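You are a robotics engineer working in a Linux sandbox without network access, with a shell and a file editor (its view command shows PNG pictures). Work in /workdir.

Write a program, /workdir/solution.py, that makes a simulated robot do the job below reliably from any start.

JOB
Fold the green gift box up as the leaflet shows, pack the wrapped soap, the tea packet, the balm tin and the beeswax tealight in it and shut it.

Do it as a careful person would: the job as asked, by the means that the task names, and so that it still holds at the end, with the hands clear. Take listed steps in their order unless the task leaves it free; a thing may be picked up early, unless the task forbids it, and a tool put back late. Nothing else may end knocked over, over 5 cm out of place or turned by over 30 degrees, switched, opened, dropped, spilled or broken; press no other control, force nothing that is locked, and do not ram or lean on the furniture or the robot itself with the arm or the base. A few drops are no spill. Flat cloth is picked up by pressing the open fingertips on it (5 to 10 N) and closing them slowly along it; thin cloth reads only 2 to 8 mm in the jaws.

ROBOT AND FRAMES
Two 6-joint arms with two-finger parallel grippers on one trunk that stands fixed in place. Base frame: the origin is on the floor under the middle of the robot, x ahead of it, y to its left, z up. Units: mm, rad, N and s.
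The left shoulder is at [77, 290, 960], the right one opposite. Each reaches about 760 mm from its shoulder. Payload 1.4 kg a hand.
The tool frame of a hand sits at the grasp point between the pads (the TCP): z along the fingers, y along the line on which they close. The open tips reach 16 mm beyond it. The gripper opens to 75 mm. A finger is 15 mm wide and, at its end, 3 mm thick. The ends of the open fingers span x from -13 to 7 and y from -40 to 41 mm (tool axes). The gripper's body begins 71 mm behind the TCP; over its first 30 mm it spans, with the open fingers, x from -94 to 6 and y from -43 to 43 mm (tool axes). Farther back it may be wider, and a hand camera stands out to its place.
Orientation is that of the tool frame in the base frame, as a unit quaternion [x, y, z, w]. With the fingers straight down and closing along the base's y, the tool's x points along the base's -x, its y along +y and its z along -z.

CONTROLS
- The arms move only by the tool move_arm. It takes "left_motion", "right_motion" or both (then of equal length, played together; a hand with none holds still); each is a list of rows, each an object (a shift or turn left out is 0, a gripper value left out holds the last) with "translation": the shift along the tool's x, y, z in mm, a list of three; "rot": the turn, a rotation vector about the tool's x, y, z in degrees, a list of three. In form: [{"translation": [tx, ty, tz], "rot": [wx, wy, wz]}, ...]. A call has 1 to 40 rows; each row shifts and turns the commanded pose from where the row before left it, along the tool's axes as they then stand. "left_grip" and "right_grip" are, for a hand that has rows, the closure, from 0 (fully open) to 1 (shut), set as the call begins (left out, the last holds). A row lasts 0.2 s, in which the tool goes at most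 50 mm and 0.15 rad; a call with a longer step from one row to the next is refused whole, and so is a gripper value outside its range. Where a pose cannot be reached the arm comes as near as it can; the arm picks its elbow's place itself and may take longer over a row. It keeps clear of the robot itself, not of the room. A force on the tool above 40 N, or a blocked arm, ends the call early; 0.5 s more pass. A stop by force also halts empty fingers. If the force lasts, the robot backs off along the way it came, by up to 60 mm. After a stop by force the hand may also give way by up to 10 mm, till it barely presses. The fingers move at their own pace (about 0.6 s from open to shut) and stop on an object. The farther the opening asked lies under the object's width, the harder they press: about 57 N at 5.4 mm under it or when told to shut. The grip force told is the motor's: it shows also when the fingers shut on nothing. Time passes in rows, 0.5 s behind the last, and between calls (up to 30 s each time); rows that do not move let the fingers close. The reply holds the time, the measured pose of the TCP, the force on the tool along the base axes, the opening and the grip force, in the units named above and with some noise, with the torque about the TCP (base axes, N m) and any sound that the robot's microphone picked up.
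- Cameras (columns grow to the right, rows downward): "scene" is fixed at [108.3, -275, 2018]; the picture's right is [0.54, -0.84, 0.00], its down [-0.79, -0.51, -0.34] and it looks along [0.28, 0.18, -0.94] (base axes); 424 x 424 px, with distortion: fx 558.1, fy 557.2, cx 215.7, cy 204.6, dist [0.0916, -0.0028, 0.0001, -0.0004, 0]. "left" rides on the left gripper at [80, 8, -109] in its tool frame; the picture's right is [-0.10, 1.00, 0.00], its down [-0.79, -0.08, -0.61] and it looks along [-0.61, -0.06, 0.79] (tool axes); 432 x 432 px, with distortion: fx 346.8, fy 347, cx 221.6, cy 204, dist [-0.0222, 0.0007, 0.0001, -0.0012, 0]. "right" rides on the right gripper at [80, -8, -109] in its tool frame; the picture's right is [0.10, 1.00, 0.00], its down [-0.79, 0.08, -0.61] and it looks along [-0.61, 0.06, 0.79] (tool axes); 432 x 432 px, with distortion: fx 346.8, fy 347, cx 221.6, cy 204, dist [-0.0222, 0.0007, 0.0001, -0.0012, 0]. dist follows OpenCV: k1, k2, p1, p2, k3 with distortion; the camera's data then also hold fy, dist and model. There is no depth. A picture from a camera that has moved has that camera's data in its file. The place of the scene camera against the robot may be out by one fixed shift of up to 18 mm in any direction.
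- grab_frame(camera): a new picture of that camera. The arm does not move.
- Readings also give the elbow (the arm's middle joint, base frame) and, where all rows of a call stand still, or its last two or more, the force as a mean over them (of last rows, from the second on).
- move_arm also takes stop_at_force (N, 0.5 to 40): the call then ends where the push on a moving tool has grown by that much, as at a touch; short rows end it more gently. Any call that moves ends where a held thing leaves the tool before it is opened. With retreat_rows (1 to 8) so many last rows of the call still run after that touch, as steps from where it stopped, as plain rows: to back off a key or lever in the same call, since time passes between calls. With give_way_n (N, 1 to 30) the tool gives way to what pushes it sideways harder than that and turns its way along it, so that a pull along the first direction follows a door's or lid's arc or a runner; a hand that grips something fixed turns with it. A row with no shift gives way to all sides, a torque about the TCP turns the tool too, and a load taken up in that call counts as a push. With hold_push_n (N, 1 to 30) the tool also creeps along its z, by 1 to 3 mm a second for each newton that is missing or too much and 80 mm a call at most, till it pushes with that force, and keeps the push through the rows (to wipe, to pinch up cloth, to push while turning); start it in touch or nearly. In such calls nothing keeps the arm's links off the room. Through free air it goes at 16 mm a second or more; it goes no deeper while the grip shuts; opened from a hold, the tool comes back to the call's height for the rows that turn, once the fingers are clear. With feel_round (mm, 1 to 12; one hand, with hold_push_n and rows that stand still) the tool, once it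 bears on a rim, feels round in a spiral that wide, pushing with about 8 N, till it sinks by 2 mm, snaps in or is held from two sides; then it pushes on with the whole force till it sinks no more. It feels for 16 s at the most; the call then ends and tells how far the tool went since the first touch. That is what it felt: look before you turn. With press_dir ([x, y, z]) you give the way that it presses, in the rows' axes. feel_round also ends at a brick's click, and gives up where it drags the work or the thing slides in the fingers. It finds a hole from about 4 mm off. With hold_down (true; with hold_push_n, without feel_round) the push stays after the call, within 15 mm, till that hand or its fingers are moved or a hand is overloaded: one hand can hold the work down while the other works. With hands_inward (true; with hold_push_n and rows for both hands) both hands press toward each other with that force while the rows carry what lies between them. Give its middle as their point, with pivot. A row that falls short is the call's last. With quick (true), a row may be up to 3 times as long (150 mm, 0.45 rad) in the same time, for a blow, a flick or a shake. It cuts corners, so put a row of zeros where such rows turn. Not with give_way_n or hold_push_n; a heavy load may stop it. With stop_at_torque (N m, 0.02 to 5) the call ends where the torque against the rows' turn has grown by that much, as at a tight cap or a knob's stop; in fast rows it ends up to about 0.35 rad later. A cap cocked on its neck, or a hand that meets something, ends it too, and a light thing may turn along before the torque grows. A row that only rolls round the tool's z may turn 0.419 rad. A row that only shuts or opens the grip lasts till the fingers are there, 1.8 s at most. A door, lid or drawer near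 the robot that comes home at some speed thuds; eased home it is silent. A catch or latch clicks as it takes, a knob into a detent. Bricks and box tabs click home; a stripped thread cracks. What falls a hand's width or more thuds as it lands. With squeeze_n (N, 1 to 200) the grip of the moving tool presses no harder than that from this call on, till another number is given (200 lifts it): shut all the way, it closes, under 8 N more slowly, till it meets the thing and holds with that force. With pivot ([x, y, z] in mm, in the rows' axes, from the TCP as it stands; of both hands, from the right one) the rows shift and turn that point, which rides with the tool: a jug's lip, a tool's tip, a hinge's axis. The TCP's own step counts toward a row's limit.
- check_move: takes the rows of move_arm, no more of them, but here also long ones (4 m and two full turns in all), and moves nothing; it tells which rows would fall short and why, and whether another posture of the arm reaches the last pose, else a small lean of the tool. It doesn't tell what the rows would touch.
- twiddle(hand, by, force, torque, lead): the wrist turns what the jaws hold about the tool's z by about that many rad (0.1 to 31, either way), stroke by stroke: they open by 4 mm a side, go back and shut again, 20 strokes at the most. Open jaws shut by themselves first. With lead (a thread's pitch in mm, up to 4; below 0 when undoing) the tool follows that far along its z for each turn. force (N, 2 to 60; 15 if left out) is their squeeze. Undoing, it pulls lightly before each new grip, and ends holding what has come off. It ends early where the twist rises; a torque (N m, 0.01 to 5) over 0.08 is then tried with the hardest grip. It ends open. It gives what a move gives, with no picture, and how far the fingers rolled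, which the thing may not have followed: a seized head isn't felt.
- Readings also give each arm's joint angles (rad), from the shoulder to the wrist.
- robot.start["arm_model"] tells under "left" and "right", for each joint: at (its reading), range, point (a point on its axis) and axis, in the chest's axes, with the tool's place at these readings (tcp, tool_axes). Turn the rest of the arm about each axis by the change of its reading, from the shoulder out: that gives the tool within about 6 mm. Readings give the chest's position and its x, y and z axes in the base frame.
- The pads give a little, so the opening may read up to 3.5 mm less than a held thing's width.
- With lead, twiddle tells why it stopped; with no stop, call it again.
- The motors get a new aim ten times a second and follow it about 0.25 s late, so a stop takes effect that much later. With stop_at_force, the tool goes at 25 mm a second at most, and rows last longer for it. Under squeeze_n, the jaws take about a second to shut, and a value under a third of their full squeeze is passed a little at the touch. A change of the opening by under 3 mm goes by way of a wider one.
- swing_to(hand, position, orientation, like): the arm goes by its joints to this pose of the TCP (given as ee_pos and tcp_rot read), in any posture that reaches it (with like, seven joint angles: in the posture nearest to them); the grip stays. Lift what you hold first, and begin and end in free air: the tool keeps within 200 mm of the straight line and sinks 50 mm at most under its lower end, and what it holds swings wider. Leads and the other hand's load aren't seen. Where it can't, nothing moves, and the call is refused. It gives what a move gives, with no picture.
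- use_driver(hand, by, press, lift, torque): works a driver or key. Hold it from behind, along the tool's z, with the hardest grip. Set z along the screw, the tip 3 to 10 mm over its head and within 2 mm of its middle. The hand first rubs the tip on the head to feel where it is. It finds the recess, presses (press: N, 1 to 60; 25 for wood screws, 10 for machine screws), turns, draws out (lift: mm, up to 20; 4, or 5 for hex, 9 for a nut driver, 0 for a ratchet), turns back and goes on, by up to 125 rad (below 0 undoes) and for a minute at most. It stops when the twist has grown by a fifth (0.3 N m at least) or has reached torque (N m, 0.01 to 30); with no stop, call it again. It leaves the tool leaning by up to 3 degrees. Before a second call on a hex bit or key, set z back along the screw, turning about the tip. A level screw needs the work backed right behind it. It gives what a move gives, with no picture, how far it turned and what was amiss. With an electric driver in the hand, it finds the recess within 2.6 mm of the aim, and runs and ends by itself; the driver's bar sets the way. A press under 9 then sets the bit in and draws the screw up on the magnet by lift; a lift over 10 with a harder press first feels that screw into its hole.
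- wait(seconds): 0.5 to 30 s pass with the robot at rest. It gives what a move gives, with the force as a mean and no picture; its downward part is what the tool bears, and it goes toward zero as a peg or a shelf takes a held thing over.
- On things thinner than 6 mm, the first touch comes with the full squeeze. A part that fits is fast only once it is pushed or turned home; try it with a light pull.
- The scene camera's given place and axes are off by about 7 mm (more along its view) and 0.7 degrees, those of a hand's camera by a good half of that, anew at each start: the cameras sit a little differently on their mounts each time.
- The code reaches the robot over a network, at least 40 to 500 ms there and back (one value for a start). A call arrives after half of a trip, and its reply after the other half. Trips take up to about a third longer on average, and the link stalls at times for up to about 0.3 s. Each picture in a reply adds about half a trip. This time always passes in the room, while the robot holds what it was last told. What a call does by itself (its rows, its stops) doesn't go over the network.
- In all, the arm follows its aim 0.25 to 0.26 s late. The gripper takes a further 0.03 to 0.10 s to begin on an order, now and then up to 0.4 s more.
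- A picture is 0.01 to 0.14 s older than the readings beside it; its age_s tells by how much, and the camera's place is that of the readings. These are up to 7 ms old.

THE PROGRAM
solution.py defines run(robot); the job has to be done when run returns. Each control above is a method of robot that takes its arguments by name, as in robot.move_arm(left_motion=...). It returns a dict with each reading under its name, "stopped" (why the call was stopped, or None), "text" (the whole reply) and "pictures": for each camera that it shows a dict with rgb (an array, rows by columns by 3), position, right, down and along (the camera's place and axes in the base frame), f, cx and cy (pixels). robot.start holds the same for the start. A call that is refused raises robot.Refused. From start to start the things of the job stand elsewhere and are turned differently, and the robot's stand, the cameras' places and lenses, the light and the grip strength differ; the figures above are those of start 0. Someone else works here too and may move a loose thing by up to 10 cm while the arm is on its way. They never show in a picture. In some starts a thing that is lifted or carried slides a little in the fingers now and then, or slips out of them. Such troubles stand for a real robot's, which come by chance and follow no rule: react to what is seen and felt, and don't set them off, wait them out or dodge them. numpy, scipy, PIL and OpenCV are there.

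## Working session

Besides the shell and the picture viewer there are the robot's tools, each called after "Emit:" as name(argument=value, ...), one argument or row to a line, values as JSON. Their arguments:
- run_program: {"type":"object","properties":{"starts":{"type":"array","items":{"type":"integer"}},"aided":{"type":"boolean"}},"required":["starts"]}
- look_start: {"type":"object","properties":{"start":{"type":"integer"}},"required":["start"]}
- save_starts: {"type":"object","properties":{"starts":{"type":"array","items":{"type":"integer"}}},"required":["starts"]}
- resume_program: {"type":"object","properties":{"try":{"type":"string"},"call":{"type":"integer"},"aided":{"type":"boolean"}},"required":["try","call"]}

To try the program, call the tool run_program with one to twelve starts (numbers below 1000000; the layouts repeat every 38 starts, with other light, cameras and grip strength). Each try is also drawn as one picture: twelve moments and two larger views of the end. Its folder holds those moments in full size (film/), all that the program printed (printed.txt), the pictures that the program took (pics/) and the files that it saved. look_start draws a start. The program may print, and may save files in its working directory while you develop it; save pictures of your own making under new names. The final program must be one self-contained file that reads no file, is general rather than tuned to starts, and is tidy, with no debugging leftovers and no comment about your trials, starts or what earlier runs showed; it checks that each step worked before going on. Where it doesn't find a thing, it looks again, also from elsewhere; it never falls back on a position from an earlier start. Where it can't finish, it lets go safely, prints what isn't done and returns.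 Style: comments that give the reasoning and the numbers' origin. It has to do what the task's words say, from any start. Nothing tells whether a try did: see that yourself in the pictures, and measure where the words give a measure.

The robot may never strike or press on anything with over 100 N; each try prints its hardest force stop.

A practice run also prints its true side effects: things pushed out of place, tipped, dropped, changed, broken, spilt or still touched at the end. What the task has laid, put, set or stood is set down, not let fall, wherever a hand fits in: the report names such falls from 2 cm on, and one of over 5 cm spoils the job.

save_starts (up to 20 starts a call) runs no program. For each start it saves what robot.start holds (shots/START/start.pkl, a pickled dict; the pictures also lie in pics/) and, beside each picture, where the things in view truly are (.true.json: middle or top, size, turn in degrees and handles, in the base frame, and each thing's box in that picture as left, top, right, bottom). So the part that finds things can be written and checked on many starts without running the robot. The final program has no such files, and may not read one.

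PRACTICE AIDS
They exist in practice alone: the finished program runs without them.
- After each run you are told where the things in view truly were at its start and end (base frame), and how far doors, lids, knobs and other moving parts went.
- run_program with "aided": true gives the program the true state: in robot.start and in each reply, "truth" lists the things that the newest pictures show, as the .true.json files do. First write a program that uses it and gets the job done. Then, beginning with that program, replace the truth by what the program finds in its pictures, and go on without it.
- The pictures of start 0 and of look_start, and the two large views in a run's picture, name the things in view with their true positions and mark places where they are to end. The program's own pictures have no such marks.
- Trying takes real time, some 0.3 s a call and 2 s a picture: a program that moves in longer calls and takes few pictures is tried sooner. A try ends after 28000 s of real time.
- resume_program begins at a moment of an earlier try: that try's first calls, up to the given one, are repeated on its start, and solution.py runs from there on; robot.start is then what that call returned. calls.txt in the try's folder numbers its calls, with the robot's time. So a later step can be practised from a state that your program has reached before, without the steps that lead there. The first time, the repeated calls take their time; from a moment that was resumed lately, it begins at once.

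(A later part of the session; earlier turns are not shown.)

```bash
cd /workdir; ls; wc -l src/*; cp -r src keep/src_065; ls runs | tail -15
```

```text
__pycache__
dev
keep
mk.sh
mk2.sh
mont.py
pics
res.py
res2.py
runs
shots
solution.py
src
start0
txt.py
    92 src/a_head.py
   286 src/b_arm.py
   174 src/c_box.py
   344 src/d_see.py
   295 src/e_room.py
   289 src/f_rig.py
   207 src/g_look.py
   181 src/h_plan.py
   588 src/i_fold.py
   211 src/j_shift.py
   196 src/k_carry.py
   168 src/l_job.py
     2 src/z_a.py
   168 src/z_debug.py
  3201 total
064_start63
064_start64
064_start65
065_start100
065_start101
065_start66
065_start67
065_start68
065_start69
065_start70
065_start71
065_start72
065_start73
065_start74
065_start75
```

```bash
cd /workdir; cat src/e_room.py
```

```text
# ---------------------------------------------------------------- the gifts and the table

PURPLE, PALE, YELLOW = range(3)
# Half length, half width, radius of the corners, height, and the colour that marks it.
GIFT_SHAPES = {
    'soap': (30, 20, 2, 18, PURPLE),
    'tea packet': (30, 22, 1, 18, PALE),
    'tealight': (19.5, 19.5, 19.5, 16, YELLOW),
    'balm tin': (25, 25, 25, 18, PALE),
}
TIN_LABEL = 21.3  # radius of the orange label inside the tin's bare rim


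class Gift:
    """A gift where it lies: the middle of its underside, and the heading of its length."""

    def __init__(self, name, p, yaw=0.0):
        self.name, self.p, self.yaw, self.axes = name, np.array(p, float), yaw, spin(yaw)
        length, width, self.corner, self.height, self.colour = GIFT_SHAPES[name]
        self.half, self.round = np.array([length, width]), self.corner == length

    def corners(self, grown=0.0):
        """Points around the underside, then around the top."""
        angles = np.arange(7.5, 360, 15)
        ways = np.c_[cos(angles), sin(angles)]
        outline = np.c_[np.sign(ways) * (self.half - self.corner) + ways * (self.corner + grown), 0 * angles]
        return self.p + np.vstack([outline, outline + EZ * self.height]) @ self.axes.T

    def side_distance(self, points):
        beyond = np.abs((points - self.p) @ self.axes[:, :2]) - self.half + self.corner
        return np.linalg.norm(np.maximum(beyond, 0), axis=-1) - self.corner

    def distance(self, points):
        side, above = self.side_distance(points), points[..., 2] - self.p[2] - self.height
        return np.where(above > 0, np.hypot(np.maximum(side, 0), above), side)


def colour_shares(view):
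    """Brightness, and the shares of red, green and blue in it."""
    rgb = cv2.GaussianBlur(view.rgb, (0, 0), 0.7)
    total = rgb.sum(-1)
    return total, *np.moveaxis(rgb, -1, 0) / (total + 10)


def ramp(value, none, full):
    return np.clip((value - none) / (full - none), 0, 1).astype(np.float32)


def gift_colours(view):
    """How purple, pale and yellow each pixel is.

    Blue's share is 0.2 on wood and 0.3 on white; the yellow measure is 0.12 on
    wood and 0.24 on wax. Glare shifts both, hence the wide ramps.
    """
    total, red, green, blue = colour_shares(view)
    lit = ramp(total, 130, 220) * ramp(view.greenness, 0.12, 0.05)
    purple = ramp(green, 0.315, 0.295) * ramp(blue, 0.28, 0.33) * ramp(total, 80, 140)
    yellow = ramp(green - blue - 0.6 * (red - green), 0.05, 0.24)
    return np.dstack([purple, ramp(blue, 0.21, 0.3) * lit * (1 - purple), yellow * lit])


def gift_pattern(gift, cell, level, view=None):
    """Weights by colour that give 1 on a perfect match: its colour within its outline, none just outside."""
    half = int(50 / cell)

    def area(grown, part=slice(None)):
        points = view.feet(gift.corners(grown)[part], level) if view else gift.corners(grown)
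        fine = np.zeros((4 * (2 * half + 1),) * 2, np.float32)
        paint(fine, ((points - gift.p) / cell + half) * 4 + 1.5, 1)
        return cv2.resize(fine, None, fx=0.25, fy=0.25, interpolation=cv2.INTER_AREA)

    def even(weights):
        return weights / weights.sum()

    body, top = area(0), slice(24, None)
    around = even(area(5) - body)
    pattern = np.zeros(body.shape + (3,), np.float32)
    if gift.name == 'balm tin':
        label = area(TIN_LABEL - gift.corner, top)
        pattern[..., YELLOW] = 0.6 * (even(label) - even(body - label))
        pattern[..., PALE] = 0.6 * (even(body - label) - around / 2 - even(label) / 2)
    else:
        # Print covers the middle, and it is the rim that tells the place.
        pattern[..., gift.colour] = even(body - 0.6 * area(-7, top)) - around
    if gift.name == 'tealight':
        # The tin's label is nearly as yellow, but has a pale rim.
        pattern[..., PALE] = 0.7 * (even(area(12) - area(8)) - even(area(6) - area(2)))
    return pattern


def match_gift(gift, views, low, high, cell, yaws):
    """Places over an area, the gift's best match at each, and the heading among yaws that gives it.

    On coarse cells the views are merged; on fine ones each has its own outline, sides and all.
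    """
    fine, half = cell < 2, int(50 / cell)
    level = gift.p[2] - TABLE + gift.height * (1 if fine else 0.6)
    grid = table_grid(low - half * cell, high + (half + 0.5) * cell, cell, level)
    places = grid[half:-half, half:-half] - EZ * (level + TABLE - gift.p[2])
    layers = []
    for view, colours in views:
        pixels = view.project(grid)
        shown = view.shows(pixels).astype(np.float32)
        if shown[half:-half, half:-half].any():
            layers.append((view, shown, sample(colours, pixels) * shown[..., None]))
    if layers and not fine:
        count = sum(shown for _, shown, _ in layers)
        layers = [(None, np.minimum(count, 1), sum(layer[2] for layer in layers) / np.maximum(count, 1)[..., None])]
    scores = []
    for yaw in yaws:
        total = weight = np.zeros(places.shape[:2])
        for view, shown, colours in layers:
            pattern = gift_pattern(Gift(gift.name, gift.p, yaw), cell, level, view)
            extent = np.abs(pattern).sum(-1)
            share = ramp(cv2.matchTemplate(shown, extent / extent.sum(), cv2.TM_CCORR), 0.6, 1)
            total, weight = total + share * cv2.matchTemplate(colours, pattern, cv2.TM_CCORR), weight + share
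        scores.append(total / (weight + 0.15))
    return places.reshape(-1, 3), np.max(scores, 0).ravel(), np.array(yaws)[np.argmax(scores, 0).ravel()]


def weakest_side(gift, views):
    """Contrast across the poorest quarter of a gift's outline. A corner of some larger thing has none there."""
    inset, colour = (TIN_LABEL - gift.corner, YELLOW) if gift.name == 'balm tin' else (0, gift.colour)
    total, count = np.zeros(48), np.zeros(48)
    for view, colours in views:
        outline = gift.corners(inset)[24 * bool(inset):]
        hull = cv2.convexHull(view.feet(outline, gift.p[2] - TABLE)[:, :2].astype(np.float32))[:, 0] - gift.p[:2]
        middle = (hull.min(0) + hull.max(0)) / 2
        ways = np.c_[cos(np.arange(48) * 7.5), sin(np.arange(48) * 7.5)]
        normals = (np.roll(hull, -1, 0) - hull) @ [[0, -1], [1, 0]]
        radii = 1 / (ways @ normals.T / (((hull - middle) * normals).sum(1) + 1e-9)).max(1)
        pixels = view.project(gift.p + np.stack([np.c_[middle + ways * (radii[:, None] + d), 0 * radii] for d in (-2.5, 2.5)]))
        shown = view.shows(pixels).all(0)
        inner, outer = sample(colours, pixels)[..., colour]
        total, count = total + shown * (inner - outer), count + shown
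    total, count = (ndimage.uniform_filter1d(a, 12, mode='wrap') for a in (total, count))
    return (total / (count + 0.1)).min()


def find_gift(name, views, low, high, others=(), floor=0.0):
    """Search an area for a gift that lies at the height floor; None if it does not show."""
    views = [(view, gift_colours(view)) for view in views]
    gift = Gift(name, [0, 0, TABLE + floor])
    steps = np.arange(1) if gift.round else np.arange(-3, 4)
    places, scores, yaws = match_gift(gift, views, np.array(low[:2], float), np.array(high[:2], float), 3.0,
                                      [0] if gift.round else range(0, 180, 15))
    for other in others:
        scores *= (other.name == name) | (other.side_distance(places) > 5)
    best = 0.4, None
    find_gift.score = []  #DBG
    for _ in range(3):
        k = scores.argmax()
        if scores[k] < 0.12 or best[0] > 1.0:
            break
        gift = Gift(name, places[k], yaws[k])
        scores *= np.linalg.norm(places - gift.p, axis=1) > 30
        for reach, cell, step in ((9, 1.5, 5), (3, 1.0, 1.5)):
            near, match, turned = match_gift(gift, views, gift.p[:2] - reach, gift.p[:2] + reach, cell, gift.yaw + step * steps)
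            gift = Gift(name, near[match.argmax()], turned[match.argmax()])
        side = weakest_side(gift, views)
        find_gift.score.append("%.2f+%.2f" % (match.max(), side))  #DBG
        if side > 0.08 and match.max() + side > best[0]:
            best = match.max() + side, gift
    return best[1]


def gift_outline(view, gift):
    """Points 3 mm apart on the level edges of a gift that a camera sees, and the edges' directions."""
    ring = gift.corners()[:24]
    lengths = np.r_[0, np.cumsum(np.linalg.norm(np.roll(ring, -1, 0) - ring, axis=1))]
    marks = np.arange(0, lengths[-1], 3)
    below, ahead = (np.column_stack([np.interp(at, lengths[:-1], axis, period=lengths[-1]) for axis in ring.T])
                    for at in (marks, marks + 0.1))
    ways = unit(ahead - below)
    facing = (np.cross(ways, EZ) * (view.p - below)).sum(1) > 0
    return np.vstack([below + EZ * gift.height, below[facing]]), np.vstack([ways, ways[facing]])


def trace_gift(view, gift, box):
    """Find a gift in a close-up, within 18 mm and 15 degrees of where it should be; None if it is not there.

    From so near, glare and shade spoil the colours, so it goes by the outline.
    """
    total, red, green, blue = colour_shares(view)
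    layers = np.dstack([np.log(total + 30) / 0.03, blue / 0.005, (green - red) / 0.005])  # in units of the wood's grain
    down, right = np.gradient(cv2.GaussianBlur(layers, (0, 0), 1), axis=(0, 1))
    # Each pixel's edge as a vector at twice its angle, so that both contrasts count alike; none is longer than 1.
    edges = np.dstack([(right ** 2 - down ** 2).sum(-1), 2 * (right * down).sum(-1)])
    edges /= 1 + (right ** 2 + down ** 2).sum(-1, keepdims=True)
    shifts = table_grid((-18, -18), (19, 19), 1.0, -TABLE).reshape(-1, 1, 3)
    best = 0.92, None  # a gift scores over 1; a wrong place that shares two of its sides, up to 0.85
    trace_gift.score = 0  #DBG
    for yaw in [0] if gift.round else gift.yaw + np.arange(-15, 16, 3):
        points, ways = gift_outline(view, Gift(gift.name, gift.p, yaw))
        pixels, (across, along) = view.project(points + shifts), unit(view.project(points + ways) - view.project(points)).T
        shown = view.shows(pixels) & (box.cast(view.p, points - view.p)[0] > 0.97)
        votes = shown * (sample(edges, pixels) * np.c_[along ** 2 - across ** 2, -2 * across * along]).sum(-1)
        side = np.eye(4)[np.round((heading(ways.T) - yaw) / 90).astype(int) % 4]
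        scores = votes.sum(1) / (shown.sum(1) + 5) + 0.5 * np.sort(votes @ side / (shown @ side + 2))[:, 1]
        trace_gift.score = max(trace_gift.score, scores.max())  #DBG
        if scores.max() > best[0]:
            best = scores.max(), Gift(gift.name, gift.p + shifts[scores.argmax(), 0], yaw)
    return best[1]


class Room:
    """The table's edges, and the height of whatever else stands on it."""

    CELL = 10.0
    LOW, HIGH = np.array([100.0, -700.0, TABLE]), np.array([1000.0, 800.0])
    EASEL, EASEL_SLOPE = 280.0, 2.2  # the leaflet's stand: its height, and its rise per mm behind its foot
    GEAR, TUBE = 145.0, 85.0  # heights of the tallest candle gear and of the mould tubes

    def __init__(self):
        self.near = self.right = None
        self.grid = table_grid(self.LOW, self.HIGH, self.CELL)
        self.assume(490)

    def assume(self, reach):
        """Until they are seen, reckon with low things up to x = reach, and the easel's height beyond."""
        self.set_heights(np.where(self.grid[..., 0] > reach, self.EASEL, self.TUBE))

    def set_heights(self, heights):
        self.heights = heights
        free = np.arange(0, 420, self.CELL) >= heights[..., None]
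        self.field = (ndimage.distance_transform_edt(free) - 0.5) * self.CELL

    def distance(self, points):
        cells = np.moveaxis((points - self.LOW) / self.CELL, -1, 0)
        return ndimage.map_coordinates(self.field, cells, order=1, mode='nearest')

    def inside(self, points):
        """How far points lie within the table's near edge and right end."""
        return np.minimum(points[..., 0] - self.near, points[..., 1] - self.right)

    def find_edges(self, views):
        """The top is more yellow than the floor; its edges run along the base's axes."""
        cell, low = 4.0, np.array([100.0, -700.0])
        grid = table_grid(low, (750, 300), cell)
        steps = [[], []]
        for view in views:
            pixels = view.project(grid)
            red, green, blue = np.moveaxis(sample(view.rgb, pixels), -1, 0)
            yellow = np.where(view.shows(pixels) & (sample(view.greenness, pixels) < 0.05), green - blue, np.nan)
            for axis in (0, 1):
                steps[axis].append(np.clip(np.roll(yellow, -2, axis) - np.roll(yellow, 2, axis), -20, 20))
        edges = []
        for axis in (0, 1):
            step = np.array(steps[axis])
            rise = np.nansum(step, (0, 2 - axis)) / (np.isfinite(step).sum((0, 2 - axis)) + 150)
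            rise = ndimage.uniform_filter1d(rise, 4)[:100]
            edges.append(low[axis] + (rise.argmax() - 0.5) * cell)
        self.near, self.right = edges

    def find_things(self, views, from_above, box, gifts):
        """Map what stands on the table: it is where no picture sees wood, the card or a gift."""
        on_table = self.inside(self.grid) > 8
        unknown = on_table & (cKDTree(box.cloud()[:, :2]).query(self.grid[..., :2], distance_upper_bound=20)[0] > 20)
        taken = unknown.copy()
        for view in views:
            view.mask(gifts)
            total, _, green, blue = colour_shares(view)
            pixels = view.project(self.grid)
            wood = view.shows(pixels) & unknown & (np.abs(sample(blue, pixels) - 0.2) < 0.06)
            if wood.sum() > 30:
                usual = [np.median(sample(image, pixels)[wood]) for image in (total, green, blue)]
                bare = (total > 0.3 * usual[0]) & (np.abs(green - usual[1]) < 0.022) & (np.abs(blue - usual[2]) < 0.055)
                bare = cv2.blur((bare | (view.covered > 0)).astype(np.float32), (5, 5))
                taken &= ~(view.shows(pixels) & (sample(bare, pixels) > 0.7))
        taken = ndimage.binary_opening(taken, np.ones((3, 3)))
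        depth = np.cumsum(taken, 0) - np.maximum.accumulate(np.cumsum(taken, 0) * ~taken, 0)
        heights = taken * np.clip(depth * self.CELL * self.EASEL_SLOPE, self.GEAR, self.EASEL)
        tubes = self.find_tubes(from_above) * on_table
        # The tubes stand in a group past the gifts, and one may have been missed: keep above all from the first one on.
        past = self.grid[0, :, 1] > max([gift.p[1] + 25 for gift in gifts] + [box.corners()[:, 1].max()])
        tubes |= np.maximum.accumulate(tubes.any(0) & past) & on_table
        self.set_heights(np.maximum(heights, tubes * (self.TUBE + 5)))

    def find_tubes(self, views):
        """The mould tubes have the colour of the wood; only the pale rings of their mouths show."""
        cell = self.CELL / 5
        grid = table_grid(self.LOW, self.HIGH, cell, self.TUBE)
        radii = np.hypot(*np.mgrid[-13:14, -13:14]) * cell
        ring, around = (ramp(np.abs(radii - radius), 2.5, 0.5) for radius in (15.5, 21))
        total = weight = 0
        for view in views:
            pixels = view.project(grid)
            shown = ((sample(view.covered, pixels) == 0) & view.camera.within(pixels)).astype(np.float32)
            share = ramp(cv2.filter2D(shown, -1, around / around.sum()), 0.6, 1)
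            pale = sample(gift_colours(view)[..., PALE], pixels) * shown
            match = cv2.filter2D(pale, -1, ring / ring.sum() - 1.5 * around / around.sum())
            total, weight = total + share * cv2.dilate(match, np.ones((3, 3))), weight + share
        self.dbg = total / (weight + 0.3)  #DBG
        mouths = (total / (weight + 0.3) > 0.27).astype(np.uint8)
        return cv2.dilate(mouths, (radii < 20).astype(np.uint8))[::5, ::5] > 0
```

```bash
cd /workdir; cat src/g_look.py
```

```text
# ---------------------------------------------------------------- looking

def viewpoint(rig, hand, points, opening, distances, dislike, other):
    """The pose from which a hand's camera shows most of some points, with the other arm's balls at `other`.

    dislike gives a cost from the distance, the line of sight and the tool's axes.
    """
    arm, camera = rig.arms[hand], rig.cameras[hand]
    seat, seat_axes = camera.seat()
    sights = [(0, 0)] + list(product(range(0, 360, 30), (15, 30, 45, 55)))
    table = np.array([(distance, toward, 180 - tilt, roll) for distance in distances
                      for toward, tilt in sights for roll in range(0, 360, 20)], float)
    aimed = Rotation.from_euler('ZYZ', table[:, 1:], degrees=True).as_matrix()
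    # The fingers fill the picture's lower middle, so the camera aims a little above them.
    axes = aimed @ turn(EX * (-9 if opening else -14) * DEG)
    eye, tool = points.mean(0) - aimed[..., 2] * table[:, :1], axes @ seat_axes.T
    p = eye - tool @ seat
    _, slack, joints, _ = arm.solve(p, tool)
    keep = slack > 0.1
    table, aimed, axes, eye, tool, p, slack, joints = (a[keep] for a in (table, aimed, axes, eye, tool, p, slack, joints))
    balls = arm.balls(p, tool, joints, opening)
    margin = np.minimum(rig.clearance(balls, rig.gifts.values(), rig.box and cKDTree(rig.box.cloud())) - 20, (slack - 0.1) * 120)
    pixels = camera.pixels((points - eye[:, None]) @ axes)
    seen = camera.within(pixels)
    columns, rows = (pixels * seen[..., None]).astype(int).transpose(2, 0, 1)
    seen &= camera.hand_mask(opening)[rows, columns] == 0
    value = 40 * seen.mean(1) + np.minimum(margin, 10) - dislike(table[:, 0], aimed[..., 2], tool)
    best = (-np.inf, None)
    for k in np.argsort(-value):
        if value[k] <= best[0]:
            break
        if margin[k] > 0 and ball_gap(balls[k], other) > 45:
            rays, offsets = unit(points - eye[k]), other[:, :3] - eye[k]
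            aside = (offsets ** 2).sum(1) - np.maximum(rays @ offsets.T, 0) ** 2
            hidden = seen[k] & (aside < (other[:, 3] + 20) ** 2).any(1)
            best = max(best, (value[k] - 40 * hidden.mean(), k))
    if best[1] is None:
        return None, None
    return Pose(p[best[1]], tool[best[1]], ZERO), balls[best[1]]


def tilt_of(sight):
    return np.arccos(np.clip(-sight[..., 2], -1, 1)) / DEG


def look(rig, points, distances, tilt, stereo=True):
    """Take a picture with each hand of its points, from about that tilt, both at once. The fingers are shut."""
    goals, sights = {}, []
    balls = {hand: rig.arms[hand].balls_at(rig.arms[hand].target(HOME[hand])[:6], 0) for hand in HANDS}
    for hand in points:
        def dislike(distance, sight, tool):
            # Each hand keeps to its own side, and two lines of sight tell most when 50 degrees apart.
            cost = 0.04 * (distance - distances[0]) + 0.25 * np.abs(tilt_of(sight) - tilt) + 12 * np.maximum(SIDE[hand] * sight[:, 1] + 0.2, 0)
            return cost + sum(0.25 * np.maximum(50 - np.arccos(np.clip(sight @ before, -1, 1)) / DEG, 0) for before in sights)

        pose, there = viewpoint(rig, hand, points[hand], 0, distances, dislike, balls[OTHER[hand]])
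        if pose:
            goals[hand], balls[hand] = pose, there
            sights += [unit(points[hand].mean(0) - pose.p - pose.axes @ rig.cameras[hand].seat()[0])] * stereo
    with suppress(CutShort):  # a picture from nearby does as well
        rig.travel({**HOME, **goals}, dict.fromkeys(goals, 0))
    return [rig.snap(hand) for hand in goals]


def patch(x, y, half):
    """Points over a square of the table."""
    return table_grid((x - half, y - half), (x + half + 1, y + half + 1), half / 3).reshape(-1, 3)


def survey(rig, shift):
    """Pictures of all the table that the arms can reach, in overlapping squares."""
    views = []
    for left, right in (((400, 380), (380, -380)), ((480, 500), (480, -250)), ((600, 330), (580, -330)),
                        ((580, 130), (380, -130)), ((380, 130), (580, -130))):
        squares = {'left': patch(*left, 140) + shift, 'right': patch(*right, 140) + shift}
        views += look(rig, squares, (450, 520), 10, stereo=False)
    return views


def calibration_views(rig, hand):
    """Six pictures of the blank with the fingers open, from postures as unlike as may be."""
    rig.travel({OTHER[hand]: HOME[OTHER[hand]]})
    outline, views = rig.box.corners(), []
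    for y, nearest in ((60, 420), (-40, 320), (170, 320), (60, 330), (0, 280), (130, 280)):
        def dislike(distance, sight, tool):
            alike = [np.arccos(np.clip(((tool * view.tool).sum((1, 2)) - 1) / 2, -1, 1)) / DEG for view in views]
            return 0.08 * (distance - nearest) + 0.4 * np.maximum(tilt_of(sight) - 35, 0) - 0.4 * np.min(alike + [0 * distance + 50], 0)

        points = outline[np.abs(rig.box.local(outline)[:, 1] - y) < 190]
        pose, _ = viewpoint(rig, hand, points, JAWS, nearest + np.array([0, 70, 150, 250]), dislike,
                            rig.arms[OTHER[hand]].balls_now())
        if pose:
            with suppress(CutShort):
                rig.travel({hand: pose}, {hand: JAWS})
            views.append(rig.snap(hand))
    return views


def get_bearings(rig):
    """Find the blank, calibrate the arms on it, and map the table and the gifts."""
    spread = np.r_[30, 30, 5, [1] * len(CREASES)]
    for shift in (ZERO, np.array([-50, 60, 0]), np.array([50, -60, 0])):
        wide = survey(rig, shift)
        rig.box, area = search_box(wide, Box([450, -100], 0), 400, range(0, 360, 10), 30)
        dbg('coarse', rig.box.p, rig.box.yaw, int(area))  #DBG
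        if area < 40000:  # under half of the blank
            continue
        rig.room.assume(rig.box.p[0] + 140)
        close = {hand: calibration_views(rig, hand) for hand in HANDS[::-1]}
        views = wide + close['right'] + close['left']
        (box, _, share), = fit_boxes([(rig.box, spread, views)], (40, 40, 30, 30, 20, 15, 10, 6, 4, 3, 3), True)
        for view in views:
            view.mask()
        tips = [tip for own in close.values() if own for tip in fingertips(own)]
        (rig.box, _, share), = fit_boxes([(box, spread, views)], (4, 3, 3), True, tips)
        dbg('calibrated %.2f' % share, len(views), len(tips), 'tips')  #DBG
        if share > 0.65:  # a sound fit has 0.8 to 0.9 of its edges in place
            break
        for arm in rig.arms.values():
            arm.errors = np.zeros(18)
    else:
        raise Trouble('the flat box was not found')
    rig.box = Box(rig.box.p, rig.box.yaw)
    rig.room.find_edges(views)
    for name in GIFT_SHAPES:
        note_gift(rig, name, views)
    rig.room.find_things(views, wide, rig.box, rig.gifts.values())
    missing = [name for name in GIFT_SHAPES if name not in rig.gifts]
    for name in missing:
        seek_gift(rig, name)
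    if missing:
        rig.room.find_things(views, wide, rig.box, rig.gifts.values())


def note_gift(rig, name, views, middle=None, reach=0):
    """Search views for a gift, about a place or all over the table, and note where it lies."""
    low, high = (rig.room.near, rig.room.right), (780, 560)
    if middle is not None:
        low, high = np.maximum(middle[:2] - reach, low), middle[:2] + reach
    gift = find_gift(name, views, low, high, rig.gifts.values(), 0 if middle is None else middle[2] - TABLE)
    gift = dbg_found(name, gift, len(views))  #DBG
    if gift:
        rig.gifts[name] = gift
    return gift


def confirm_gift(rig, hand, gift):
    """Look at a gift from the hand that is over it, and note where it lies."""
    seen = trace_gift(rig.snap(hand), gift, rig.box)
    dbg_traced(gift, seen)  #DBG
    if seen:
        rig.gifts[gift.name] = seen
    return seen


def seek_gift(rig, name, last=None):
    """Look for a gift about where it last was, and then all over the table."""
    rig.gifts.pop(name, None)
    if last is not None:
        for half in (90, 150):
            if note_gift(rig, name, look(rig, dict.fromkeys(HANDS, patch(*last[:2], half)), (330, 400, 470), 10), last, half + 30):
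                return
    for shift in ([40, 50, 0], [-60, -40, 0]):
        if note_gift(rig, name, survey(rig, np.array(shift))):
            return
    raise Trouble('the %s was not found' % name)


def check_box(rig):
    """Look at the box and fit it anew. The creases in rig.expected have been worked, and should have those angles."""
    expected, views = rig.expected, []
    before = {name: rig.box.angles[name] for name in expected}
    moved = [kin for name in expected for kin in family(name)]
    # A step may have worked, or not at all, or halfway.
    outcomes = [rig.box.bent({name: angle + (before[name] - angle) * f for name, angle in expected.items()})
                for f in (0, 0.5, 1)[:3 if expected else 1]]
    guess = outcomes[0]
    for nearest, tilt in ((330, 35), (440, 20), (380, 45)):
        points = np.vstack([guess.corners()] + [guess.corners([name]) for name in moved] * 3)
        views = views[-2:] + look(rig, dict.fromkeys(HANDS, points), (nearest, nearest + 70, nearest + 150), tilt)
        if not views:
            continue
        box, spread, share = measure_box(views, guess, before)
        for outcome in outcomes:
            if share < 0.65:  # it may have slid, or someone may have moved it by up to 10 cm
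                found = search_box(views, outcome, 150, guess.yaw + np.arange(-48, 49, 6), 0)[0]
                box, spread, share = max((box, spread, share), measure_box(views, found, before), key=lambda fit: fit[2])
        dbg_box(rig, box, spread, share)  #DBG
        if share > 0.45:
            guess = box
            if share > 0.6 and all(spread[3 + CREASES.index(name)] < 3 for name in expected if name not in ['top'] + hidden_creases(box)):
                break
    if share <= 0.45:
        raise Trouble('the box does not look as it should')
    rig.box, rig.expected = box, {}


def confirm_box(rig, hand):
    """Just before touching the box, see that it is still there, and take this arm's own word for where."""
    spread = np.r_[3, 3, 1, [2] * len(CREASES)]
    view = rig.snap(hand)
    (box, left, share), = fit_boxes([(rig.box, spread, [view])], (14, 8, 5, 4))
    dbg('  confirm %.2f' % share, rig.box.local(box.p), '%.1f' % (box.yaw - rig.box.yaw), len(view.edges(box, 4)[0]))  #DBG
    if share < 0.3 and len(view.edges(box, 4)[0]) > 25:
        raise Trouble('the box has been moved')
    rig.box = Box(box.p, box.yaw, rig.box.angles)
```

```bash
cd /workdir; cat src/k_carry.py src/l_job.py
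```

```text
# ---------------------------------------------------------------- carrying the gifts

GRIP = np.array([-2, 0, 9.0])  # the pads' point that holds a gift
GRIP_LEANS = np.array([10, 0, -11, -22, -32, -40, -45, -49])  # at -22 the flared fingers stand straightest
GRIP_AXES = np.array([straddle(EX, 1, lean, 0) for lean in GRIP_LEANS])

# Places on the box's floor, in the order of packing. They leave room for the
# fingers in between, and for the wings and the flap along the walls.
BERTHS = {'tea packet': (-31, 32), 'soap': (-31, -21), 'balm tin': (38, 30), 'tealight': (38, -24)}
FLOOR_LOW, FLOOR_HIGH = np.array([-72, -48]), np.array([72, 60])

Carry = namedtuple('Carry', 'score hand across pick_axes place_axes goal')


def grip_height(axes):
    """How high up a gift is held, so that the fingertips' lowest corner stays 3.5 mm off the table."""
    return 3.5 - 7 * axes[..., 2, 2] + np.maximum(-8 * axes[..., 2, 0], 2 * axes[..., 2, 0])


def grips(rig, hand, gift, across, spare, walls):
    """For each lean, the best margin with which a hand holds a gift where it lies, and the tool's axes for that.

    The jaws close across the gift or along it, and open by spare (mm) beyond it.
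    """
    arm = rig.arms[hand]
    turns = range(0, 360, 20) if gift.round else (90 * across, 90 * across + 180)
    axes = np.array([spin(gift.yaw + yaw) @ GRIP_AXES for yaw in turns])
    p = gift.p + EZ * grip_height(axes)[..., None] - axes @ GRIP
    _, slack, points, _ = arm.solve(p, axes)
    # The hand also has to rise from there; and a nearly straight arm follows small corrections badly.
    slack = np.min([slack] + [arm.solve(p + shift, axes)[1] for shift in (EZ * 70, unit(gift.p - arm.origin) * 14)], 0)
    balls = arm.balls(p, axes, points, min(2 * gift.half[across] + spare, JAWS))
    gaps = np.min([walls.query(balls[..., :3] + EZ * lift, distance_upper_bound=55)[0] for lift in (0, 40, 80, 120)], 0)
    body = np.nonzero(~ENDS)[0]
    gaps[..., body] = np.minimum(gaps[..., body], balls[..., body, 2] - TABLE - 3)
    # The balls overstate the thin fingertips by about 4 mm.
    others = [other for other in rig.gifts.values() if other.name != gift.name]
    idle = rig.arms[OTHER[hand]]
    idle = idle.balls_at(idle.target(ASIDE[idle.hand])[:6], 0)
    apart = Step.gaps(balls.reshape(-1, *idle.shape), idle).reshape(slack.shape) - 40
    margins = np.min([(slack - 0.08) * 120, apart, (gaps - balls[..., 3]).min(-1), rig.clearance(balls, others) + 4], 0)
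    best = (worth(margins) + np.minimum(slack, 0.6)).argmax(0)
    return margins[best, range(len(best))], axes[best, range(len(best))]


def plan_carries(rig, gift, goals):
    """The best way to carry a gift to each of some goals. It stays level, so the hand keeps its lean."""
    cloud = rig.box.cloud()
    walls = cKDTree(np.vstack([cloud[cloud[:, 2] > TABLE + 8], ZERO]))
    carries = [Carry(NO_PLAN.score, None, 0, None, None, goal) for goal in goals]
    for hand, across in product(HANDS, range(2 - gift.round)):
        picks, pick_axes = grips(rig, hand, gift, across, 24, walls)
        costs = 0.08 * np.abs(GRIP_LEANS + 11) + 4 * rig.tried[gift.name, hand, across]
        for k, goal in enumerate(goals):
            if (worth(picks) - costs).max() > carries[k].score:
                places, place_axes = grips(rig, hand, goal, across, 8, walls)
                scores = worth(np.minimum(picks, places)) + 0.1 * worth(np.maximum(picks, places)) - costs
                lean = scores.argmax()
                if scores[lean] > carries[k].score:
                    carries[k] = Carry(scores[lean], hand, across, pick_axes[lean], place_axes[lean], goal)
    return carries


def gap_to_gifts(rig, gift):
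    outline = gift.corners()[:24]
    return min([other.side_distance(outline).min() for other in rig.gifts.values() if other.name != gift.name], default=99)


def berth(box, name, shift=(0, 0)):
    return Gift(name, box.at(*np.add(BERTHS[name], shift), CARD), box.yaw)


def plan_packing(rig, gift):
    """The best carry to the gift's berth, or a little beside it if the others have not landed on theirs."""
    carries = []
    shifts = list(product((0, -5, 5), repeat=2))
    goals = [berth(rig.box, gift.name, shift) for shift in shifts]
    for shift, carry in zip(shifts, plan_carries(rig, gift, goals)):
        outline = rig.box.local(carry.goal.corners())[:, :2]
        margin = min(gap_to_gifts(rig, carry.goal) - 4, (outline - FLOOR_LOW).min(), (FLOOR_HIGH - outline).min())
        carries.append(carry._replace(score=carry.score + min(margin, 3) - 0.1 * np.hypot(*shift)))
    return max(carries, key=lambda carry: carry.score)


def park(rig, name, keep_off, to_pack=False):
    """Set a gift down on free table, well off some points; with to_pack, where it is easy to pack from. False if there is no such place."""
    nearest = cKDTree(np.vstack([keep_off, ground_of([rig.box])])[:, :2])

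    def value(spot):
        gaps = nearest.query(spot.p[:2])[0], rig.room.distance(spot.p[None])[0], gap_to_gifts(rig, spot)
        radius = np.linalg.norm(spot.half - spot.corner) + spot.corner
        if min(np.subtract(gaps, (radius + 30, radius + 15, 18))) < 0:
            return -np.inf
        x, y, _ = rig.box.local(spot.p)
        in_lane = abs(x) < 80 and 0 < y < 480 and rig.box.angles['back'] < 33  # a hand must get under the lid from there
        return np.minimum(gaps, (110 if to_pack else 170, 120, 45)) @ (0.1, 0.1, 0.3) - 0.015 * np.linalg.norm(spot.p - gift.p) - 6 * in_lane

    for _ in range(3):
        gift, options = rig.gifts[name], []
        spots = table_grid((rig.room.near + 45, rig.room.right + 45), (640, 520), 35).reshape(-1, 3)
        values = {spot: value(spot) for spot in (Gift(name, p) for p in spots)}
        for spot in sorted(values, key=values.get, reverse=True)[:150]:
            if values[spot] == -np.inf or len(options) > (30 if gift.round else 120):
                break
            goals = [Gift(name, spot.p, yaw) for yaw in range(0, 1 if gift.round else 180, 30)]
            options += [(min(carry.score, 8) + values[spot], carry) for carry in plan_carries(rig, gift, goals) if carry.score > WORST]
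        options.sort(key=lambda option: -option[0])
        if to_pack:
            options = [(value + 2 * min(plan_packing(rig, carry.goal).score, 0), carry) for value, carry in options[:40]]
        if not options:
            return False
        if carry_gift(rig, max(options, key=lambda option: option[0])[1]):
            return True
    raise Trouble('the %s could not be moved aside' % name)


def carry_gift(rig, carry):
    """Take a gift to its goal and see it there. False if it was not where it had been."""
    goal, name = carry.goal, carry.goal.name
    hand, gift, width = Hand(rig, carry.hand), rig.gifts[name], 2 * goal.half[carry.across]
    dbg('carry', name, '%.0f' % carry.score, carry.hand, carry.across, gift.p[:2], '->', goal.p[:2], round(goal.yaw))  #DBG

    def taking(lift):
        return Pose(gift.p + EZ * (grip_height(axes) + lift), axes, GRIP)

    axes = carry.pick_axes
    rig.travel({**ASIDE, carry.hand: taking(48)}, {carry.hand: min(width + 24, JAWS)})
    seen = confirm_gift(rig, carry.hand, gift)
    if not seen:
        seek_gift(rig, name, gift.p)
        return False
    gift, axes = seen, spin((seen.yaw - gift.yaw) * (not gift.round)) @ axes
    hand.glide(taking(25))
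    for tolerance in (1.5, 1.5, 2, 3, 5, 7):  # an outstretched arm overshoots, so less is asked of it each time
        hand.settle(taking(22), tolerance, 1)
    if np.linalg.norm(hand.where(GRIP) - taking(22).place) > 8:
        rig.tried[name, carry.hand, carry.across] += 1
        raise Trouble('the hand does not come to rest over the ' + name)
    hand.glide(taking(0), 6)
    hand.settle(taking(0), 2, 2)
    if abs(hand.pinch(taking(0), 20) - width + 1) > 5:
        dbg_gift(rig, name, 'missed %.1f' % hand.arm.opening, hand.where(GRIP))  #DBG
        rig.tried[name, carry.hand, carry.across] += 1
        rig.let_go()
        seek_gift(rig, name, gift.p)
        return False
    dbg_gift(rig, name, 'gripped %.1f' % hand.arm.opening, hand.where(GRIP))  #DBG
    # The jaws have centred the gift between them; the other two ways it stays as it lay.
    pose = hand.arm.pose()
    foot = (gift.p - pose.p) @ pose.axes * [1, 0, 1]
    hand.arm.load = (rig.gifts.pop(name).corners() - gift.p) @ pose.axes + foot
    place_axes = carry.place_axes @ axes.T @ pose.axes

    def setting(lift):
        return Pose(goal.p + EZ * lift, place_axes, foot)

    try:
        hand.play([taking(lift) for lift in (4, 12, 24, 38)])
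        rig.travel({carry.hand: setting(72 if goal.p[2] > TABLE else 35)})
        if goal.p[2] > TABLE:
            hand.settle(setting(68), 2.5)
        hand.glide(setting(26), 10)
        hand.settle(setting(24))
        hand.glide(setting(0), 5)
        hand.settle(setting(-1.5), 2, 2)
    except Trouble as trouble:
        print('Carrying the %s: %s' % (name, trouble))
        last = hand.where(foot)
        put_down(rig, hand, foot)
        seek_gift(rig, name, last * [1, 1, 0] + EZ * TABLE)
        return False
    dbg_gift(rig, name, 'down %.1f' % hand.arm.opening, hand.where(foot))  #DBG
    hand.play([setting(-1)] * 4, min(width + 8, JAWS), squeeze_n=200)
    hand.arm.load = np.zeros((0, 3))
    hand.untrim()
    hand.play([setting(lift) for lift in (3, 9, 18, 30, 42)])
    rig.gifts[name] = goal
    seen = confirm_gift(rig, carry.hand, goal)
    hand.play([setting(lift) for lift in (58, 75)])
    if not seen:
        seek_gift(rig, name, goal.p)
    dbg_gift(rig, name, 'left', rig.gifts[name].p)  #DBG
    return True


def put_down(rig, hand, foot):
    """After a mishap: lower what the hand may still hold till it rests, and let go."""
    if hand.arm.opening > 25:
        start = hand.arm.pose()
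        try:
            hand.glide(start.moved(EZ * (TABLE - hand.where(foot)[2])), 6)
        except Trouble:
            pass  # it has come to rest on something
    hand.arm.load = np.zeros((0, 3))
    rig.let_go()

# ---------------------------------------------------------------- the job

MOST_TRIES = 6


def next_fold(box, tried):
    """The leaflet's next step that the box still needs before it is packed, or None."""
    def tries(name):
        return tried['Overfold', name] + tried['FoldEar', name]

    def short(name, wanted, enough):
        return box.bend(name) < (wanted if tries(name) < 2 else enough)

    def farther(name, angle):
        return angle + 4 * min(tries(name), 2)

    def stand(name, angle):
        """A flat panel is first levered open, so that a fingertip can get under it."""
        if box.bend(name) < 9 and tried['Lever', name] < 3 + tries(name):
            return Lever(box, name)
        return Overfold(box, name, farther(name, angle))

    if box.angles['front'] < 25:
        for mark in '+-':
            # A side that leans out jams the inner wall with its ear, and cannot be bent farther once the ears are in.
            if max(box.angles['front ear' + mark], box.angles['back ear' + mark]) < 35 and short('side' + mark, 83, 79):
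                return stand('side' + mark, 155)
        for ear in ('front ear+', 'front ear-'):
            if short(ear, 80, 72):
                return FoldEar(box, ear, farther(ear, 160))
    for ear in ('back ear+', 'back ear-'):
        if box.angles['back'] < 25 and short(ear, 85, 76):
            return FoldEar(box, ear, farther(ear, 165))
    if not is_locked(box):
        if box.angles['front'] < 25 and short('top', 70, 55):
            return Overfold(box, 'top', farther('top', 155))
        return Overfold(box, 'front', farther('front', 90)) if box.angles['front'] < 35 else RollIn(box)
    if box.angles['back'] < 25:
        for wing in ('wing+', 'wing-'):
            if short(wing, 84, 78):
                return stand(wing, 158)
        if short('flap', 52, 44):
            return stand('flap', 114)
    return StandBack(box) if box.angles['back'] < 33 else None


def steps_from(step):
    """A step and those that should follow it."""
    steps, box, tried = [step], step.box, Counter()
    while steps[-1].name != 'lid' and len(steps) < 24:
        box = box.bent(steps[-1].result)
        tried[steps[-1].label] = 2
        steps.append(next_fold(box, tried) or Shut(box))
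    return steps


def make_room(rig, step):
    """Plan a step; while it does not fit, move the box, or the gifts that are in its way."""
    shifts, stuck = 0, False
    for rounds_left in range(5, -1, -1):
        plan = step.plan(rig, [rig.box], rig.loose_gifts())
        dbg('plan', *step.label, '%.0f' % plan.score, plan[1:4])  #DBG
        if plan.score > GOOD or not rounds_left:
            break
        free = step.plan(rig, [rig.box], [])
        gifts = gifts_under(rig, free)
        floor = WORST if stuck else GOOD if free.score > GOOD else max(free.score + 3, WORST)
        # One shift of the box is less work than moving two gifts.
        crowded = stuck or len(gifts) > 1 and not shifts
        place = shifts < 3 and (free.score <= GOOD or crowded) and best_place(rig, steps_from(step), floor)
        if place:
            shift_box(rig, place)
            shifts, stuck = shifts + 1, False
        elif gifts and not stuck:
            low = free.balls[free.balls[..., 2] - free.balls[..., 3] < TABLE + 40][:, :3]
            stuck = not all(park(rig, gift.name, low) for gift in gifts)
        else:
            break
    if plan.score < WORST:
        raise Trouble('there is no room for the hands at the ' + step.name)
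    return plan


def work(rig, step):
    """Do a step, and see what came of it."""
    if rig.tried[step.label] >= MOST_TRIES:
        raise GiveUp('the %s does not stay folded' % step.name)
    plan = make_room(rig, step)
    rig.tried.update([step.label, (step.label, plan.hand, plan.way)])
    rig.expected = step.result
    step.perform(rig, plan)
    check_box(rig)


def pack(rig, name):
    carry = plan_packing(rig, rig.gifts[name])
    dbg('pack', name, '%.0f' % carry.score)  #DBG
    rig.tried[name] += 1
    if rig.tried[name] > MOST_TRIES:
        raise GiveUp('the %s does not get into the box' % name)
    if carry.score > GOOD or carry.score > WORST and rig.tried[name] > 2:
        carry_gift(rig, carry)
    elif not park(rig, name, np.zeros((0, 3)), to_pack=True):
        raise Trouble('there is no way to move the ' + name)


def advance(rig):
    """Do the next thing that the job needs. False when there is none."""
    dbg_save(rig)  #DBG
    if is_shut(rig.box):
        presses = rig.tried['PressLid', 'lid']
        if presses and lid_slope(rig.box) < 2 + presses:  # the fit reads a level lid within about 2 degrees
            return False
        work(rig, PressLid(rig.box))
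        return True
    fold = next_fold(rig.box, rig.tried)
    waiting = [name for name in BERTHS if not rig.is_packed(rig.gifts[name])]
    if fold:
        work(rig, fold)
    elif waiting and not rig.tried['packing place']:
        rig.tried['packing place'] += 1
        shift_box(rig, packing_place(rig))
    elif waiting:
        pack(rig, waiting[0])
    else:
        work(rig, Shut(rig.box))
    return True


def recover(rig):
    """Get the hands clear, and find out how things now stand."""
    rig.let_go()
    check_box(rig)
    for name in GIFT_SHAPES:
        if name not in rig.gifts:
            seek_gift(rig, name)


def do_job(rig):
    mishaps, shaken = 0, False
    while True:
        try:
            if shaken:
                recover(rig)
            shaken = False
            if not advance(rig):
                return
        except Trouble as trouble:
            print('Trouble:', trouble)
            mishaps, shaken = mishaps + 1, True
            if mishaps > 12:
                raise GiveUp(trouble) from None


def run(robot):
    rig = Rig(robot)
    try:
        get_bearings(rig)
        do_job(rig)
        print('The box is folded, packed and shut.')
    except (Trouble, GiveUp) as reason:
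        print('Not done:', reason)
        rig.let_go()
    try:
        rig.travel(HOME)
    except Trouble as trouble:
        print('The hands stay where they are:', trouble)
```

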